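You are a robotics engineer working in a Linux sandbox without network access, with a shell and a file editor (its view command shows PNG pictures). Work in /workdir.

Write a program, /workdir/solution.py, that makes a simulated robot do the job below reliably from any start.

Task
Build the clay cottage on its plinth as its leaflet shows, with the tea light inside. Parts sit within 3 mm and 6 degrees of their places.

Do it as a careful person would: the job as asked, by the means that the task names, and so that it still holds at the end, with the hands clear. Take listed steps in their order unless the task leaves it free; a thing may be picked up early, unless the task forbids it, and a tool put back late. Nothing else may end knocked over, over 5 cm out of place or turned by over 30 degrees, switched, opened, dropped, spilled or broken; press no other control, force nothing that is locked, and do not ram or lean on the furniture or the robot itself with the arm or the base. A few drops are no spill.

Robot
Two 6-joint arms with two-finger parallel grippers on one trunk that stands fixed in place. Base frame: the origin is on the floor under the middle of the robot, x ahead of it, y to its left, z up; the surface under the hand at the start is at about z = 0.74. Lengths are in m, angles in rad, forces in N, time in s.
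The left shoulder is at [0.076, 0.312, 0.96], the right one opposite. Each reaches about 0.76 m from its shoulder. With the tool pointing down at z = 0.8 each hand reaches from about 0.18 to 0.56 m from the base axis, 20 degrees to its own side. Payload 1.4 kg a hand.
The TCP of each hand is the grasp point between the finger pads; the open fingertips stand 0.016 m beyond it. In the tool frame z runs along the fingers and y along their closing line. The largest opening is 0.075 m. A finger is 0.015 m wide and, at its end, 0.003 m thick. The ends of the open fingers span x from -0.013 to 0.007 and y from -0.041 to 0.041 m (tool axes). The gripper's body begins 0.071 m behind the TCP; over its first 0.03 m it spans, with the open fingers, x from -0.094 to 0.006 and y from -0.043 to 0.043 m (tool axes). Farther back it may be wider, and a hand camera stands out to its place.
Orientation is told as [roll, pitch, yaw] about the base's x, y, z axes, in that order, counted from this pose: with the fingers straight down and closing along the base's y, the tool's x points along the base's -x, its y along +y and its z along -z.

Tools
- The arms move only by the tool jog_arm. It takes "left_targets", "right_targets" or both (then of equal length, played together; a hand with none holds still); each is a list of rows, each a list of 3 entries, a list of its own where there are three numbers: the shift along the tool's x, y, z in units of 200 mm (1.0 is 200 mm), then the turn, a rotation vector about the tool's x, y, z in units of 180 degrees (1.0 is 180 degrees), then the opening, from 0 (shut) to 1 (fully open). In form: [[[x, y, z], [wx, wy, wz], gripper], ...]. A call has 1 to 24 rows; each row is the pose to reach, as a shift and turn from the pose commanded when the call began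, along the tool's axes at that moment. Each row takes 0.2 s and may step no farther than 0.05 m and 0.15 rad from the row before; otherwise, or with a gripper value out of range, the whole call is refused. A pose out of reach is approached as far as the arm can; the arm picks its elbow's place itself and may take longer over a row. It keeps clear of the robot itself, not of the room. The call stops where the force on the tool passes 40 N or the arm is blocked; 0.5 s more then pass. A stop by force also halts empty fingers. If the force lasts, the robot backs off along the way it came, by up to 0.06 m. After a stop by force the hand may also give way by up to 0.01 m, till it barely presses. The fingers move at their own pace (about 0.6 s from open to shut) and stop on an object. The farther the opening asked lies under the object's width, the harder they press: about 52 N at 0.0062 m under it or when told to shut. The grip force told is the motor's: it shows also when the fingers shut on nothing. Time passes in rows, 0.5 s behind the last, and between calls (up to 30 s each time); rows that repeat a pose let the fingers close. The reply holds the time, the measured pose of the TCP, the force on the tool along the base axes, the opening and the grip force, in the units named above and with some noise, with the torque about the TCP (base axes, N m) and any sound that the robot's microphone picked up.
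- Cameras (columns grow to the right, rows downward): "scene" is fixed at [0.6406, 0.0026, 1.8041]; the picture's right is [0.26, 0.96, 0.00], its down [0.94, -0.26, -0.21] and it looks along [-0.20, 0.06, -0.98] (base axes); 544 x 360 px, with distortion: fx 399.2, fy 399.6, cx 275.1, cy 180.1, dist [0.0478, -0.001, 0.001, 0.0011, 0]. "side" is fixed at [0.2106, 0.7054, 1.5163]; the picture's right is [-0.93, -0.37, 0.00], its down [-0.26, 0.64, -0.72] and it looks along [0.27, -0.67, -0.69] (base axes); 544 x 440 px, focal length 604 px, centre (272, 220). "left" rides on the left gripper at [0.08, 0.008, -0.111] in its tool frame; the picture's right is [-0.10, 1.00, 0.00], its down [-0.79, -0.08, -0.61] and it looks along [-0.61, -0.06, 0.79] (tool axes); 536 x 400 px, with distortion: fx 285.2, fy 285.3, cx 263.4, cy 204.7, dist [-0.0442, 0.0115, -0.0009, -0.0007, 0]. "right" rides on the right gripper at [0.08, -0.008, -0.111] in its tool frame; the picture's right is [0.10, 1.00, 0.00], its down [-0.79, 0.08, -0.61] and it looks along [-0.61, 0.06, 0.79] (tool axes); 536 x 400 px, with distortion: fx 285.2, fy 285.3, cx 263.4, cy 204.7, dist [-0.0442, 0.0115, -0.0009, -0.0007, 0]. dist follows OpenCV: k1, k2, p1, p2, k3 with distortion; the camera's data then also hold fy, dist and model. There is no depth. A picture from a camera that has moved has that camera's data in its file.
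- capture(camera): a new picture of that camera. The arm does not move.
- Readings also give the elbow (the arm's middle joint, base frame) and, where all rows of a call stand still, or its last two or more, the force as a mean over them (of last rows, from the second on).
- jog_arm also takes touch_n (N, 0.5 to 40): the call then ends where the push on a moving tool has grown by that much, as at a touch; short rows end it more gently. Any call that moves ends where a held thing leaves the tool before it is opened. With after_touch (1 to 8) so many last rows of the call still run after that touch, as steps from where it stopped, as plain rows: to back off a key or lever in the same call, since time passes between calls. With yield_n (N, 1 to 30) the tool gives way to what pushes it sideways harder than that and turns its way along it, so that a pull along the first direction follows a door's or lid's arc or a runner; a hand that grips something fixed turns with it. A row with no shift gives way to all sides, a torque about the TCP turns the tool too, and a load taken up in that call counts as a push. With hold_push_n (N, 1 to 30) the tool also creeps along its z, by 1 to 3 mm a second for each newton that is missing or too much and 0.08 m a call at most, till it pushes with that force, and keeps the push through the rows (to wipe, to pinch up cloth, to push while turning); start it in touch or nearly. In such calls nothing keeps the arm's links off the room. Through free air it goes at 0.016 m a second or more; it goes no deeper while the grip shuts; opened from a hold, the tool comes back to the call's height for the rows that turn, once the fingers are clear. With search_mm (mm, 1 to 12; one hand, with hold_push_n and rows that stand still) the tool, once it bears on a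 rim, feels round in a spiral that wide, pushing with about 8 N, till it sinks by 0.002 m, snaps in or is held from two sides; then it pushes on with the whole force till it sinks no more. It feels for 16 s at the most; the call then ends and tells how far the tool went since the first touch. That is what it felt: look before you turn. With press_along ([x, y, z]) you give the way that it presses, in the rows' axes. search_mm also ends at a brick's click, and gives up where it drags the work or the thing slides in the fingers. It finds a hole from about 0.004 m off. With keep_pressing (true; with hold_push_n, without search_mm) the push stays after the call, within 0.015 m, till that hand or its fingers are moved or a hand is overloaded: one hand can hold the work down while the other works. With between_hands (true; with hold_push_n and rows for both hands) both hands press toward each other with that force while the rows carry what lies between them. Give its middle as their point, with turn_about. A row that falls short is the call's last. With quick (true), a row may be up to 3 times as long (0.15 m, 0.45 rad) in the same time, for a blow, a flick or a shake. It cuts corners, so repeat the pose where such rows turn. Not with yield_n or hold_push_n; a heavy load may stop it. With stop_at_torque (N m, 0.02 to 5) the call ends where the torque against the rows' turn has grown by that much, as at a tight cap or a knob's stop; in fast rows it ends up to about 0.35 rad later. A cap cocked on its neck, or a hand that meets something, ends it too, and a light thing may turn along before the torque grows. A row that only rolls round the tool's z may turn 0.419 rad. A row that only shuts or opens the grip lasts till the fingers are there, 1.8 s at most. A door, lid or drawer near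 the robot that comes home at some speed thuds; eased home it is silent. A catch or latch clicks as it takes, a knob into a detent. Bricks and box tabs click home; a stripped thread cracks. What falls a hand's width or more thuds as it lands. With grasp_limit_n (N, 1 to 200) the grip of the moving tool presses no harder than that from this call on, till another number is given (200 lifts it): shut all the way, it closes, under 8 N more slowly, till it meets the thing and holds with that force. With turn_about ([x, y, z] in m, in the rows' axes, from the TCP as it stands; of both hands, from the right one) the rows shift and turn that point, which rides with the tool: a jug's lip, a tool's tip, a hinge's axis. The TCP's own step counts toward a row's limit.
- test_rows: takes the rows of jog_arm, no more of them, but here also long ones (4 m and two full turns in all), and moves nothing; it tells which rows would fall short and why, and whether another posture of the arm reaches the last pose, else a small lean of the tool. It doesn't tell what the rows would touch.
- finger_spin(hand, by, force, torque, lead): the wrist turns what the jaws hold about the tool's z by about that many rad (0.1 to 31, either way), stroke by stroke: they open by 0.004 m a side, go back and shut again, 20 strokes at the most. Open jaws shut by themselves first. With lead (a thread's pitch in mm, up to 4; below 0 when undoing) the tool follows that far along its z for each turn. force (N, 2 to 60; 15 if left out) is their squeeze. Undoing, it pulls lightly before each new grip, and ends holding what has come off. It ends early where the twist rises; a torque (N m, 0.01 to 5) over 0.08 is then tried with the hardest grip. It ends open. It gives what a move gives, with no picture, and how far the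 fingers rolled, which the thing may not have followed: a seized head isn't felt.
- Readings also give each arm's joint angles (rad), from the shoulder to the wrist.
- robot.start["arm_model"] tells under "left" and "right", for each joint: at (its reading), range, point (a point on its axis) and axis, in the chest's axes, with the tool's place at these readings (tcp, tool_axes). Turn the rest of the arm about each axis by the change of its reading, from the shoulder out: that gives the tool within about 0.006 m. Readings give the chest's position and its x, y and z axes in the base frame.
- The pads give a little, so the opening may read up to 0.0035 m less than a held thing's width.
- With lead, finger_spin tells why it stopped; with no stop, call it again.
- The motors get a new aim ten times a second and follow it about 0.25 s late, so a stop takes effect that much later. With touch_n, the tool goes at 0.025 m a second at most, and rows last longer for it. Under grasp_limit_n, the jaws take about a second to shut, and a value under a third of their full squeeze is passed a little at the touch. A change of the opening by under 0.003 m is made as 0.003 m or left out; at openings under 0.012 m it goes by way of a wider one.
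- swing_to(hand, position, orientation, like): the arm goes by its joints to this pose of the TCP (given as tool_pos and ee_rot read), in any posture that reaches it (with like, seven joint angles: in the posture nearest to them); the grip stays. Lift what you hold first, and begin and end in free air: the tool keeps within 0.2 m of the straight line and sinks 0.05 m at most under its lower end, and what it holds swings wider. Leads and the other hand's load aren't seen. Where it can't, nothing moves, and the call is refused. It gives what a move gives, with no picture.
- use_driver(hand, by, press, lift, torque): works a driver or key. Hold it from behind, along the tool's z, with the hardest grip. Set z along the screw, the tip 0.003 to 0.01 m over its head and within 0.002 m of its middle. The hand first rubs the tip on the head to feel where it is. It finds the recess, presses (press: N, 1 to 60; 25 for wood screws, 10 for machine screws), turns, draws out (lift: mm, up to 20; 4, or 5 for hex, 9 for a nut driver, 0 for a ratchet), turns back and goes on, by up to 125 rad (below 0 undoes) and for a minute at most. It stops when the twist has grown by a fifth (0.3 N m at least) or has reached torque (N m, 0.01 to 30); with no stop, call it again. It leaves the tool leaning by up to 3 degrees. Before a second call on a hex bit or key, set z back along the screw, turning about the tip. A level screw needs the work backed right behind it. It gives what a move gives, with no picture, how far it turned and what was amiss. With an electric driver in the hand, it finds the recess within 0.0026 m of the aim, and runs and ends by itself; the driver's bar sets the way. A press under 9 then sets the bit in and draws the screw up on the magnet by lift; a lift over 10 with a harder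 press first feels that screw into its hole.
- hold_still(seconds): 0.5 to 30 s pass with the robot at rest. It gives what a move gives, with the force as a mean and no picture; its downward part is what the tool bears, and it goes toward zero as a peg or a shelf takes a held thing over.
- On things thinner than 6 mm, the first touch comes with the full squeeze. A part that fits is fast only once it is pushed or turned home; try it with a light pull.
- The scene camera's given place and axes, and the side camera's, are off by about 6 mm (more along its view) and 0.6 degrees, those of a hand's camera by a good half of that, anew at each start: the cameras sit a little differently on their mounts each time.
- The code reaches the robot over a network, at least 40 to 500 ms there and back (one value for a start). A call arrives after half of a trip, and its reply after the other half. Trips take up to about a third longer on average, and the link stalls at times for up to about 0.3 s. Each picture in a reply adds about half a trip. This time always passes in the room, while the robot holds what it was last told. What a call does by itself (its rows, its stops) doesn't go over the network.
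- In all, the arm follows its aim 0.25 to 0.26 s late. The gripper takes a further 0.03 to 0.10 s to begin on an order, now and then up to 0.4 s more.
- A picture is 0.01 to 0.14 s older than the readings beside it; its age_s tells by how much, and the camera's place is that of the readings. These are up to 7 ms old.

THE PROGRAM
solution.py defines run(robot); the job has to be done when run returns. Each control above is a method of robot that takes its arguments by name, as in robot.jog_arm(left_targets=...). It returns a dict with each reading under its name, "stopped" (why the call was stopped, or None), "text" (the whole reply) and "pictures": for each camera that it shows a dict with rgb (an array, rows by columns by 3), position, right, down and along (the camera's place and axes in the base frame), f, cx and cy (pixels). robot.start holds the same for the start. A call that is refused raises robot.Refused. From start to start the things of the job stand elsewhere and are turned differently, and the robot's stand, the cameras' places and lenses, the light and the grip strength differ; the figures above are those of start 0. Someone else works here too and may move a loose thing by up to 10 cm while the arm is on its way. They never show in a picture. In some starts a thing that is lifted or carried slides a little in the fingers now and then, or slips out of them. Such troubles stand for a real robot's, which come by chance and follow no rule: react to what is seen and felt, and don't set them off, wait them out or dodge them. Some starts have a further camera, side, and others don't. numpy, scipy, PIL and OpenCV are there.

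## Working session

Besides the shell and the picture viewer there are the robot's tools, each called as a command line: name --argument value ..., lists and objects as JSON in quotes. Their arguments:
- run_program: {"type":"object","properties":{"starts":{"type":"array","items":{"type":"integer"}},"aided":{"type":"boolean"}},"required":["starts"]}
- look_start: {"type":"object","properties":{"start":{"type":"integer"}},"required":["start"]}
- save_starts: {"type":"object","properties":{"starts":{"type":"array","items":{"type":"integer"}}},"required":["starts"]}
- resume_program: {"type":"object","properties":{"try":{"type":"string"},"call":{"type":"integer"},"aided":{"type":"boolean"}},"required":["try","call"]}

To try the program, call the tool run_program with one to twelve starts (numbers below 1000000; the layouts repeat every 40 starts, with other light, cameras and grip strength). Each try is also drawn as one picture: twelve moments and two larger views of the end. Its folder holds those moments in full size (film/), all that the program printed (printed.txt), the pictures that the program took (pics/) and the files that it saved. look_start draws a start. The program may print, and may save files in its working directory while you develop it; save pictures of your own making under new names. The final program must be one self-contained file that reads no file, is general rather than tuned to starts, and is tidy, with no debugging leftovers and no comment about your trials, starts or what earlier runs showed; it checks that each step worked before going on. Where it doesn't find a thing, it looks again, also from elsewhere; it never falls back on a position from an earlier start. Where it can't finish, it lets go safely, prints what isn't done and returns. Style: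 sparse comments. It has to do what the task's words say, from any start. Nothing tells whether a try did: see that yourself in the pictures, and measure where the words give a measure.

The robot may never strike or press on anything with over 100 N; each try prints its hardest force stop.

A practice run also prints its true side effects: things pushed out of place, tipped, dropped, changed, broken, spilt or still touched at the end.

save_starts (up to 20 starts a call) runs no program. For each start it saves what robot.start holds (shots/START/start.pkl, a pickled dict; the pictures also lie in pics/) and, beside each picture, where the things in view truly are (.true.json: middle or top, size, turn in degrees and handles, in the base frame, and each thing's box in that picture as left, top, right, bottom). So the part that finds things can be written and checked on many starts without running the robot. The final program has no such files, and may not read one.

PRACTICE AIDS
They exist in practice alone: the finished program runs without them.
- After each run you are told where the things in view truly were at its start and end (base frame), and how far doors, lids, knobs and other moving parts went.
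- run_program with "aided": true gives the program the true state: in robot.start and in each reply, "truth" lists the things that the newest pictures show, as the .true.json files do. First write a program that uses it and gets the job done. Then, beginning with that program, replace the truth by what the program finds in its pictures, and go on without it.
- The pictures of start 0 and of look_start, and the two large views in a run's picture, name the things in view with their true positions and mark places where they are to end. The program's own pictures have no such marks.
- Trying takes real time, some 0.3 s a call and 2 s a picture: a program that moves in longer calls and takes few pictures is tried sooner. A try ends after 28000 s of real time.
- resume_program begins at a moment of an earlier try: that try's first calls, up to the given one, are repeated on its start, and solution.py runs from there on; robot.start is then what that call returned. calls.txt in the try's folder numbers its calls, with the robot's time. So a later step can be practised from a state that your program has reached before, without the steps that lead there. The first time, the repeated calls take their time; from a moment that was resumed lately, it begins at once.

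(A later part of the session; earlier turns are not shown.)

```bash
cd /workdir && wc -l src/*.py && cat src/a_base.py src/b_geo.py src/c_kit.py
```

```text
  171 src/a_base.py
  259 src/b_geo.py
  130 src/c_kit.py
  144 src/d_world.py
  338 src/e_view.py
  115 src/f_scene.py
  184 src/g_hand.py
  121 src/h_plan.py
  449 src/i_job.py
 1911 total
"""Builds the tea-light cottage on its plinth, in the order of the leaflet.

Solid models of the kit are matched to the edges in each picture. One Kalman filter holds the
places of all things together with the errors of the arms and cameras. Grasps and paths are
planned on those models, and every part is checked by eye once it has been let go.
"""
import collections
import copy
import functools
import itertools
import operator

import cv2
import numpy as np
from scipy.ndimage import gaussian_filter1d
from scipy.spatial import ConvexHull
from scipy.spatial.transform import Rotation

MM = 1e-3
DEG = np.pi / 180
TABLE = 0.74
FULL_OPENING = 0.075
FAR = 0.04
cheapness = operator.itemgetter(0)


# ---------------------------------------------------------------- poses

def turn(vector):
    return cv2.Rodrigues(np.array(vector, float))[0]


def rx(angle):
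    return turn((angle, 0, 0))


def ry(angle):
    return turn((0, angle, 0))


def rz(angle):
    return turn((0, 0, angle))


def pose(p=(0, 0, 0), R=None):
    T = np.eye(4)
    T[:3, 3] = p
    if R is not None:
        T[:3, :3] = R
    return T


def spot(x, y, z, yaw=0):
    """A pose from millimetres and degrees."""
    return pose(np.array([x, y, z]) * MM, rz(yaw * DEG))


def inv(T):
    return pose(-T[:3, :3].T @ T[:3, 3], T[:3, :3].T)


def app(T, points):
    return np.asarray(points, float) @ T[:3, :3].T + T[:3, 3]


def exp(twist):
    return pose(twist[:3], turn(twist[3:]))


def log(T):
    return np.r_[T[:3, 3], Rotation.from_matrix(T[:3, :3]).as_rotvec()]


def difference(A, B):
    """The shift and the turn that lead from B to A, along the outer axes."""
    return log(pose(A[:3, 3] - B[:3, 3], A[:3, :3] @ B[:3, :3].T))


def moved(T, by):
    return pose(T[:3, 3] + by[:3], turn(by[3:]) @ T[:3, :3])


def adjoint(T):
    R = T[:3, :3]
    return np.block([[R, np.cross(T[:3, 3], R.T).T], [np.zeros((3, 3)), R]])


def shifted(T, by):
    T = T.copy()
    T[..., :3, 3] += by
    return T


def raised(T, height):
    return shifted(T, (0, 0, height))


def between(A, B, share):
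    return A @ exp(log(inv(A) @ B) * share)


def norm(v):
    return np.linalg.norm(v, axis=-1)


def heading(T):
    return np.arctan2(T[1, 0], T[0, 0])


# ---------------------------------------------------------------- kinematics

SIGN = {'left': 1, 'right': -1}
DOWN = np.diag([-1.0, 1.0, -1.0])
LOWER = np.array([-1.9, -1.536, 0.035, -1.536, 0.035, -2.059])
UPPER = np.array([1.5, 2.059, 3.054, 1.536, 3.107, 2.059])
UPPER_ARM, FOREARM, CRANK = 0.264, np.hypot(0.06, 0.245), np.arctan2(0.06, 0.245)


def shoulder(s):
    return np.array([0.06, 0.3 * s, 0.96])


def joint_axes(s):
    return np.array([[0, 0, -s], [0, 1, 0], [0, 1, 0], [0, 1, 0], [-s, 0, 0], [0, 1, 0]], float)


def links(s, q):
    """The frames of the six joints and, last, of the tool."""
    offsets = [shoulder(s), (0.02, 0, 0), (0, 0, UPPER_ARM), (-0.06, 0, 0.245), (0, 0, 0.074), (0, 0, 0)]
    frames, T = [], np.eye(4)
    for offset, axis, angle in zip(offsets, joint_axes(s), q):
        T = T @ pose(offset, turn(axis * angle))
        frames.append(T)
    return frames + [T @ pose((0.044, -0.1663 * s, 0), rx(s * np.pi / 2))]


def solve_joints(s, T):
    """Joint angles for one tool pose or a stack of them, and how far they stay from any limit."""
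    R = T[..., :3, :3]
    wrist = T[..., :3, 3] - R @ (0.044, 0, 0.1663) - shoulder(s)
    azimuth = np.arctan2(wrist[..., 1], wrist[..., 0])
    c, n = np.cos(azimuth)[..., None], np.sin(azimuth)[..., None]
    out, across, up = c * R[..., 0, :] + n * R[..., 1, :], c * R[..., 1, :] - n * R[..., 0, :], R[..., 2, :]
    q5 = np.arccos(np.clip(-s * across[..., 2], -1, 1))
    q6 = np.arctan2(-s * across[..., 0], across[..., 1])
    pitch = (np.arctan2(out[..., 2], up[..., 2]) + np.pi / 2) % (2 * np.pi) - np.pi / 2
    x = np.hypot(wrist[..., 0], wrist[..., 1]) - 0.02 - 0.074 * np.sin(pitch)
    z = wrist[..., 2] - 0.074 * np.cos(pitch)
    bend = np.arccos(np.clip((x * x + z * z - UPPER_ARM ** 2 - FOREARM ** 2) / (2 * UPPER_ARM * FOREARM), -1, 1))
    q2 = np.arctan2(x, z) - np.arctan2(FOREARM * np.sin(bend), UPPER_ARM + FOREARM * np.cos(bend))
    q = np.stack([-s * azimuth, q2, bend + CRANK, pitch - q2 - bend - CRANK, q5, q6], -1)
    room = np.minimum(np.minimum(q - LOWER, UPPER - q).min(-1), np.minimum(bend - 0.2, np.sin(q5) - 0.3))
    return q, room


def gravity_torques(s, frames):
    masses = [(1, 1.3, (0, 0, 0.13)), (2, 1.0, (-0.05, 0, 0.12)), (3, 0.85, (0, 0, 0.06)), (6, 0.75, (-0.04, 0, -0.08))]
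    torques = np.zeros(6)
    for j, axis in enumerate(joint_axes(s)):
        lever = sum(m * (app(frames[k], c) - frames[j][:3, 3]) for k, m, c in masses if k >= j)
        torques[j] = 9.81 * (frames[j][:3, :3] @ axis) @ (-lever[1], lever[0], 0)
    return torques


def camera_mount(s):
    return pose((0.0804, 0.008 * s, -0.1108), turn((-0.4965, -0.5474, 1.6018) if s > 0 else (-0.5335, -0.4837, 1.4156)))


def tool_pose(p, yaw=0, pitch=0, roll=0):
    """Fingers down, then leaning forward by pitch and sideways by roll."""
    return pose(p, rz(yaw) @ ry(-pitch) @ rx(roll) @ DOWN)


# ---------------------------------------------------------------- solids and drawing

class Model:
    """Flat-faced solids, given in millimetres, with sample points along their edges."""

    def __init__(self):
        self.verts, self.faces, self.mats, self.sunk, self.solids = [], [], [], [], []

    def _ring(self, poly, z, T):
        poly = np.array(poly, float)
        if np.sum(poly[:, 0] * np.roll(poly[:, 1], -1) - poly[:, 1] * np.roll(poly[:, 0], -1)) < 0:
            poly = poly[::-1]
        points = np.c_[poly, np.full(len(poly), z)] * MM
        self.verts += list(points if T is None else app(T, points))
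        return list(range(len(self.verts) - len(poly), len(self.verts)))

    def _face(self, loops, mat, sunk=False):
        self.faces.append(loops)
        self.mats.append(mat)
        self.sunk.append(sunk)

    def _band(self, low, high, mat, sunk=False):
        for i in range(len(low)):
            self._face([[low[i - 1], low[i], high[i], high[i - 1]]], mat, sunk)

    def _top(self, ring, z, pockets, mat, T):
        loops = [ring]
        for poly, depth, *island in pockets:
            rim, floor = self._ring(poly, z, T), self._ring(poly, z - depth, T)
            self._band(floor[::-1], rim[::-1], mat, True)
            loops.append(rim[::-1])
            if island:
                foot, head = self._ring(island[0], z - depth, T), self._ring(island[0], z, T)
                self._band(foot, head, mat, True)
                self._face([floor, foot[::-1]], mat, True)
                self._top(head, z, island[1], mat, T)
            else:
                self._face([floor], mat, True)
        self._face(loops, mat)
        return loops

    def loft(self, sections, mat, holes=(), pockets=(), T=None):
        first = len(self.verts)
        rings = [self._ring(poly, z, T) for poly, z in sections]
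        self.solids.append(slice(first, len(self.verts)))
        for low, high in zip(rings, rings[1:]):
            self._band(low, high, mat)
        z0, z1 = sections[0][1], sections[-1][1]
        bottom, top = [rings[0][::-1]], self._top(rings[-1], z1, pockets, mat, T)
        for hole in holes:
            low, high = self._ring(hole, z0, T), self._ring(hole, z1, T)
            self._band(low[::-1], high[::-1], mat, True)
            bottom.append(low)
            top.append(high[::-1])
        self._face(bottom, mat)
        return self

    def prism(self, poly, z0, z1, mat, **features):
        return self.loft([(poly, z0), (poly, z1)], mat, **features)

    def plate(self, outline, thickness, mat, holes=()):
        """An outline in the x-z plane, drawn out along y."""
        return self.prism(outline, -thickness / 2, thickness / 2, mat, holes=holes, T=pose(R=rx(np.pi / 2)))

    def lathe(self, profile, mat, sides=20, **features):
        return self.loft([(circle(0, 0, r, sides), z) for r, z in profile], mat, **features)

    def done(self, spacing=1.5, grain=4):
        V = self.verts = np.array(self.verts)
        self.mats, self.sunk = np.array(self.mats), np.array(self.sunk)
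        normals = np.array([np.cross(V[f[0]], np.roll(V[f[0]], -1, 0)).sum(0) for f in self.faces])
        self.normals = normals / norm(normals)[:, None].clip(1e-15)
        self.anchor = np.array([f[0][0] for f in self.faces])
        owner = {(a, b): k for k, f in enumerate(self.faces) for loop in f for a, b in zip(loop, loop[1:] + loop[:1])}
        rows = []
        for (a, b), k in owner.items():
            if a < b and self.normals[k] @ self.normals[owner[b, a]] < 0.9999:
                n = max(1, round(norm(V[b] - V[a]) / (spacing * MM)))
                rows += [(a, b, k, owner[b, a], (i + 0.5) / n) for i in range(n)]
        rows = np.array(rows)
        self.ends, self.sides, self.share = rows[:, :2].astype(int), rows[:, 2:4].astype(int), rows[:, 4:]
        along = V[self.ends[:, 1]] - V[self.ends[:, 0]]
        self.points = V[self.ends[:, 0]] + self.share * along
        self.tangents = along / norm(along)[:, None].clip(1e-12)
        self.sharp = (self.normals[self.sides[:, 0]] * self.normals[self.sides[:, 1]]).sum(1) < 0.75
        self.spacing = spacing * MM
        self.middle = (V.min(0) + V.max(0)) / 2
        self.radius = norm(V - self.middle).max()
        self.hulls = [bounding_planes(V[solid]) for solid in self.solids]
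        self.skin = np.concatenate([skin(V[solid], grain * MM) for solid in self.solids])
        self.fuzz = 0.6 * max(grain - 4, 0) * MM
        self.bounds = V.min(0) - FAR, V.max(0) + FAR
        return self

    def distances(self, points):
        """About how far points lie outside the solids' convex hulls."""
        found = np.full(len(points), FAR)
        near = np.all((points > self.bounds[0]) & (points < self.bounds[1]), 1)
        for planes in self.hulls if near.any() else ():
            found[near] = np.minimum(found[near], (planes[:, :3] @ points[near].T + planes[:, 3:]).max(0))
        return found


class Block:
    """A solid whose place is taken as given."""
    known = True

    def __init__(self, model, T):
        self.model, self.T = model, T


class Crowd:
    """Solids on a floor, to be kept clear of."""

    def __init__(self, bodies, floor=TABLE):
        self.solids = [(body.model, inv(body.T)) for body in bodies if body.known]
        self.floor = floor

    def distances(self, points):
        return np.min([points[:, 2] - self.floor] + [model.distances(app(T, points)) for model, T in self.solids], 0)

    def room(self, blocks):
        room = FAR
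        for block in blocks:
            points, middle = app(block.T, block.model.skin), app(block.T, block.model.middle)
            room = min(room, points[:, 2].min() - self.floor)
            for model, T in self.solids:
                at = app(T, middle)
                if norm(at - at.clip(*model.bounds)) < block.model.radius:
                    room = min(room, model.distances(app(T, points)).min() - block.model.fuzz)
        return room


def bounding_planes(points):
    normals = np.r_[ConvexHull(points).equations[:, :3], np.eye(3), -np.eye(3)]
    kept = normals[:1]
    for normal in normals:
        if (kept @ normal).max() < 0.995:
            kept = np.r_[kept, [normal]]
    return np.c_[kept, -(points @ kept.T).max(0)]


def skin(points, step):
    """Points that cover a convex hull."""
    hull = ConvexHull(points)
    found = [points[hull.vertices]]
    for corners in points[hull.simplices]:
        n = int(norm(corners - np.roll(corners, 1, 0)).max() / step) + 1
        found.append(np.array([(i, j, n - i - j) for i in range(n + 1) for j in range(n + 1 - i)]) / n @ corners)
    found = np.concatenate(found)
    return found[np.unique(np.round(found / step), axis=0, return_index=True)[1]]


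def arc(x, y, r, start, end, steps):
    return [(x + r * np.cos(a * DEG), y + r * np.sin(a * DEG)) for a in np.linspace(start, end, steps + 1)]


def circle(x, y, r, sides=20, squash=1):
    return np.array(arc(0, 0, r, 0, 360, sides)[:-1]) * (1, squash) + (x, y)


def box(x0, x1, y0, y1):
    return [(x0, y0), (x1, y0), (x1, y1), (x0, y1)]


def slot(x, y, length, width):
    return box(x - length / 2, x + length / 2, y - width / 2, y + width / 2)


def rounded(hx, hy, r, steps):
    corners = [(1, 1), (-1, 1), (-1, -1), (1, -1)]
    return [p for k, (a, b) in enumerate(corners) for p in arc(a * (hx - r), b * (hy - r), r, 90 * k, 90 * k + 90, steps)]


def mirrored(half):
    return list(half) + [(-x, y) for x, y in half[::-1] if x > 1e-6]


class Lens:
    """A camera's optics. Pixels are those of the ideal pinhole until they are bent."""

    def __init__(self, picture):
        self.f = np.array([picture['f'], picture.get('fy', picture['f'])], float)
        self.c = np.array([picture['cx'], picture['cy']], float)
        self.dist = np.array(picture.get('dist', np.zeros(5)), float)
        self.h, self.w = picture['rgb'].shape[:2]

    def pixel(self, X):
        return X[..., :2] / X[..., 2:].clip(1e-3) * self.f + self.c

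    def ray(self, uv):
        return np.concatenate([(uv - self.c) / self.f, np.ones_like(uv[..., :1])], -1)

    def bend(self, uv):
        k1, k2, p1, p2, k3 = self.dist
        x, y = np.moveaxis((uv - self.c) / self.f, -1, 0)
        r = np.minimum(x * x + y * y, 2.5)
        xy = np.stack([x * k + 2 * p1 * x * y + p2 * (r + 2 * x * x), y * k + p1 * (r + 2 * y * y) + 2 * p2 * x * y], -1)
        return xy * self.f + self.c

    def inside(self, uv, margin):
        return np.all((uv > margin) & (uv < (self.w - 1 - margin, self.h - 1 - margin)), -1)

    def sample(self, image, uv):
        at = self.bend(uv).astype(np.float32)
        return cv2.remap(image, at[..., 0], at[..., 1], cv2.INTER_LINEAR, borderMode=cv2.BORDER_REPLICATE)

    def pick(self, image, uv):
        at = np.round(uv).astype(int)
        return image[at[..., 1].clip(0, self.h - 1), at[..., 0].clip(0, self.w - 1)]


def clip_near(P, near):
    out = []
    for a, b in zip(P, np.roll(P, -1, 0)):
        if a[2] >= near:
            out.append(a)
        if (a[2] >= near) != (b[2] >= near):
            out.append(a + (b - a) * (near - a[2]) / (b[2] - a[2]))
    return np.array(out).reshape(-1, 3)


def draw(lens, items, nearest=0.012):
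    """Inverse depth, item number and face number per pixel, for (model, pose in the camera) items."""
    near = np.zeros((lens.h, lens.w), np.float32)
    item = np.full((lens.h, lens.w), -1, np.int16)
    face = np.zeros((lens.h, lens.w), np.int16)
    xs = ((np.arange(lens.w) - lens.c[0]) / lens.f[0]).astype(np.float32)
    ys = ((np.arange(lens.h) - lens.c[1]) / lens.f[1]).astype(np.float32)[:, None]
    for k, (model, T) in enumerate(items):
        V = app(T, model.verts)
        uv = lens.pixel(V)
        whole = V[:, 2].min() > nearest
        if V[:, 2].max() < nearest or (whole and ((uv.max(0) < 0).any() or (uv.min(0) > (lens.w, lens.h)).any())):
            continue
        N = model.normals @ T[:3, :3].T
        offset = (N * V[model.anchor]).sum(1)
        for j in np.flatnonzero(offset < -1e-6):
            loops = [uv[loop] if whole else lens.pixel(clip_near(V[loop], nearest)) for loop in model.faces[j]]
            if len(loops[0]) < 3:
                continue
            lo, hi = loops[0].min(0), loops[0].max(0)
            x0, y0 = max(int(lo[0]), 0), max(int(lo[1]), 0)
            x1, y1 = min(int(hi[0]) + 2, lens.w), min(int(hi[1]) + 2, lens.h)
            if x1 <= x0 or y1 <= y0:
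                continue
            mask = np.zeros((y1 - y0, x1 - x0), np.uint8)
            cv2.fillPoly(mask, [np.int32((p - (x0, y0)) * 16) for p in loops if len(p) > 2], 1, shift=4)
            a, b, c = np.float32(N[j] / offset[j])
            here = np.minimum(a * xs[x0:x1] + b * ys[y0:y1] + c, 1 / max(V[model.faces[j][0], 2].min(), nearest))
            window = np.s_[y0:y1, x0:x1]
            hit = (mask > 0) & (here > near[window])
            near[window][hit] = here[hit]
            item[window][hit] = k
            face[window][hit] = j
    return near, item, face


# ---------------------------------------------------------------- the robot and the kit

DARK, LAWN, WHITE, WOOD, TILE, BLUE, BROWN, FIR, LIME, STONE, FLAME, CREAM, CLOTH = range(13)


def gripper():
    rows = [(-68, -92, 4, 25), (-51, -92, 4, 24.5), (-47.4, -64.3, 4.18, 22.25), (-12.1, -28.55, 0.57, 7.5), (14.3, -5.75, -0.11, 2.79)]
    model = Model()
    for s in 1, -1:
        model.loft([(box(far, 6.05, s * (inner + 37.5), s * (outer + 37.5)), z) for z, far, inner, outer in rows], DARK)
    model.prism(box(-94, 6, -36, 36), -100, -60, DARK).done(2)
    model.skin = model.skin[(model.skin[:, 2] > -0.03) | (np.arange(len(model.skin)) % 3 == 0)]
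    return model


@functools.lru_cache(maxsize=None)
def gripper_at(opening):
    """The fingers at an opening, which is given in tenths of a millimetre."""
    model = copy.copy(GRIPPER)
    shift = (FULL_OPENING - opening * MM / 10) / 2
    for name in 'verts', 'points', 'skin':
        points = getattr(GRIPPER, name).copy()
        points[:, 1] -= np.sign(points[:, 1]) * (np.abs(points[:, 1]) > 0.037) * shift
        setattr(model, name, points)
    sides = [np.sign(GRIPPER.verts[solid, 1].sum().round(6)) for solid in GRIPPER.solids]
    model.hulls = [planes + np.outer(planes[:, 1], (0, 0, 0, side * shift)) for planes, side in zip(GRIPPER.hulls, sides)]
    return model


def blocks(*sides, model=None):
    model = model or Model()
    for x0, x1, y0, y1, z0, z1 in sides:
        model.prism(box(x0, x1, y0, y1), z0, z1, DARK)
    return model.done(100, 14)


def plinth():
    pockets = [(slot(0, 12, 76.8, 74), 8, slot(0, 12, 59.2, 56.4), [(circle(0, 12, 19.6, 32), 5)]),
               (slot(-16.5, -39.5, 7.8, 22.8), 8), (slot(66, -38, 52.8, 7.8), 8),
               (circle(-80, 34, 4.4, 14), 10), (circle(80, 27, 4.4, 14), 10)]
    model = Model().prism(rounded(108, 68, 40, 6), -14, 0, LAWN, pockets=pockets)
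    for x, y in (4, -40.3), (9, -56.3):
        model.prism(circle(x, y, 8.25, 20, 0.73), -0.1, 0.15, WHITE)
    return model.done(2.5, 12)


def board(hx, hy):
    return Model().prism(rounded(hx, hy, 6, 3), -14.5, 0, WOOD).done(3, 12)


def panes(z, size, bar):
    return [slot(a * (size + bar) / 2, z + b * (size + bar) / 2, size, size) for a in (-1, 1) for b in (-1, 1)]


def gable(holes):
    outline = mirrored([(38, 0), (38, 45), (46, 48), (52.4, 56), (47.6, 59.3), (44.3, 55), (0, 86)])
    return Model().plate(outline, 8, WHITE, holes).done()


def fence():
    top = [(x + dx, z) for x in (22, 11, 0, -11, -22) for dx, z in [(4, 24.7), (4, 30), (0, 34), (-4, 30), (-4, 24.7)]]
    return Model().plate([(-26, 0), (26, 0)] + top, 7, BROWN, [slot(x, 16, 3, 9) for x in (-16.5, -5.5, 5.5, 16.5)]).done()


def roof():
    model = Model().prism(box(-24.2, 24.2, -44, 44), 1, 8.2, TILE).prism(box(-17, 13, -26, 26), 0, 1, TILE)
    return model.plate([(-15.1, 8.2), (11.8, 8.2), (3.8, 22.4)], 20, WHITE).done()


def ridge():
    model = Model().prism(rounded(11, 44, 2.5, 2), 9, 21.2, TILE, pockets=[(circle(0, 0, 3.3, 14), 8)])
    return model.prism(box(-2.9, 2.9, -26.4, 26.4), 0, 9, TILE).done()


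def on_peg(radius, length, mat):
    return Model().lathe([(radius - 1, 0), (radius, 1.2), (radius, length)], mat, 12)


GRIPPER = gripper()
WRIST = blocks((-96, 7, -48, 48, -100, -66), (-100, -8, -40, 40, -210, -100), (-8, 76, -14, 14, -128, -110),
               model=Model().plate([(69, -117), (88, -104), (99, -118), (82, -133)], 50, DARK))
LIMBS = {1: blocks((-40, 40, -45, 45, -40, 300)), 2: blocks((-95, 30, -40, 40, -35, 270)), 3: blocks((-35, 35, -42, 42, -35, 100))}
STAND = blocks((-100, 130, -420, 420, 800, 900), (0, 120, 240, 360, 900, 1030), (0, 120, -360, -240, 900, 1030))

MODELS = {
    'plinth': plinth(),
    'slotted board': board(98, 73),
    'peg board': board(95, 50),
    'tea light': Model().lathe([(19, 0), (19, 16.5)], CREAM, 32).lathe([(1.5, 16.5), (4.3, 25.4), (0.6, 35.6)], FLAME, 10).done(),
    'doorway gable': gable([[(-10.3, 10), (10.3, 10)] + arc(0, 38.9, 10.3, 0, 180, 8), circle(0, 64.8, 5.5, 14)]),
    'window gable': gable(panes(40.3, 11.8, 3)),
    'wall': Model().plate(box(-28, 28, 0, 55), 8, WHITE, panes(32.5, 10, 2.5)).done(),
    'fence': fence(),
    'door': Model().plate([(-11, 0), (11, 0)] + arc(0, 34, 11, 0, 180, 10), 7, BLUE, [circle(0, 34, 3.4, 12)]).done(),
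    'roof': roof(),
    'ridge': ridge(),
    'chimney': on_peg(3.1, 8.2, STONE).lathe([(8.6, 8.2), (8.6, 27)], STONE).lathe([(9.5, 27), (9.5, 32)], TILE, holes=[circle(0, 0, 5.1)]).done(),
    'poplar': on_peg(4, 16, BROWN).lathe([(7, 16), (12, 23), (12.4, 45), (11.3, 52), (8.7, 62), (2.8, 72)], FIR).done(),
    'round tree': on_peg(4, 13.5, BROWN).lathe([(10, 13.5), (15.8, 20), (16.2, 31.5), (15.3, 36.7), (6.4, 44)], LIME, 24).done(),
}

# Where the boards hold their parts.
STORE = {
    'slotted board': {'doorway gable': spot(-52, 55, -9), 'window gable': spot(52, 55, -9), 'wall 1': spot(-52, 0, -9),
                      'wall 2': spot(52, 0, -9), 'fence': spot(-52, -55, -9), 'door': spot(52, -55, -9)},
    'peg board': {'ridge': spot(-66.6, 0, -9), 'chimney': spot(-19.5, 0, -8), 'poplar': spot(25, 0, -10.5), 'round tree': spot(70, 0, -10)},
}

# The leaflet's steps, with each part's possible places on the plinth.
SLOPE = spot(0, 0, 78) @ pose(R=ry(35 * DEG)) @ spot(29.8, 0, -1)
PLACES = {
    'tea light': [spot(0, 12, -5)],
    'doorway gable': [spot(0, -20.6, -8)],
    'window gable': [spot(0, 44.6, -8)],
    'wall': [spot(x, 12, -8, 90) for x in (-34, 34)],
    'fence': [spot(66, -38, -8)],
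    'door': [spot(-16.5, -39.5, -8, 90)],
    'roof': [spot(0, 12, 0, yaw) @ SLOPE for yaw in (0, 180)],
    'ridge': [spot(0, 12, 71.8)],
    'chimney': [spot(0, 12, 84.8)],
    'poplar': [spot(-80, 34, -10)],
    'round tree': [spot(80, 27, -10)],
}
STEPS = [('tea light',), ('doorway gable', 'window gable'), ('wall 1', 'wall 2'), ('fence', 'door'),
         ('roof 1', 'roof 2'), ('ridge',), ('chimney',), ('poplar', 'round tree')]
PARTS = [name for step in STEPS for name in step]
PLATES = 'doorway gable', 'window gable', 'wall', 'fence', 'door'
ROUND = 'tea light', 'chimney', 'poplar', 'round tree'
```

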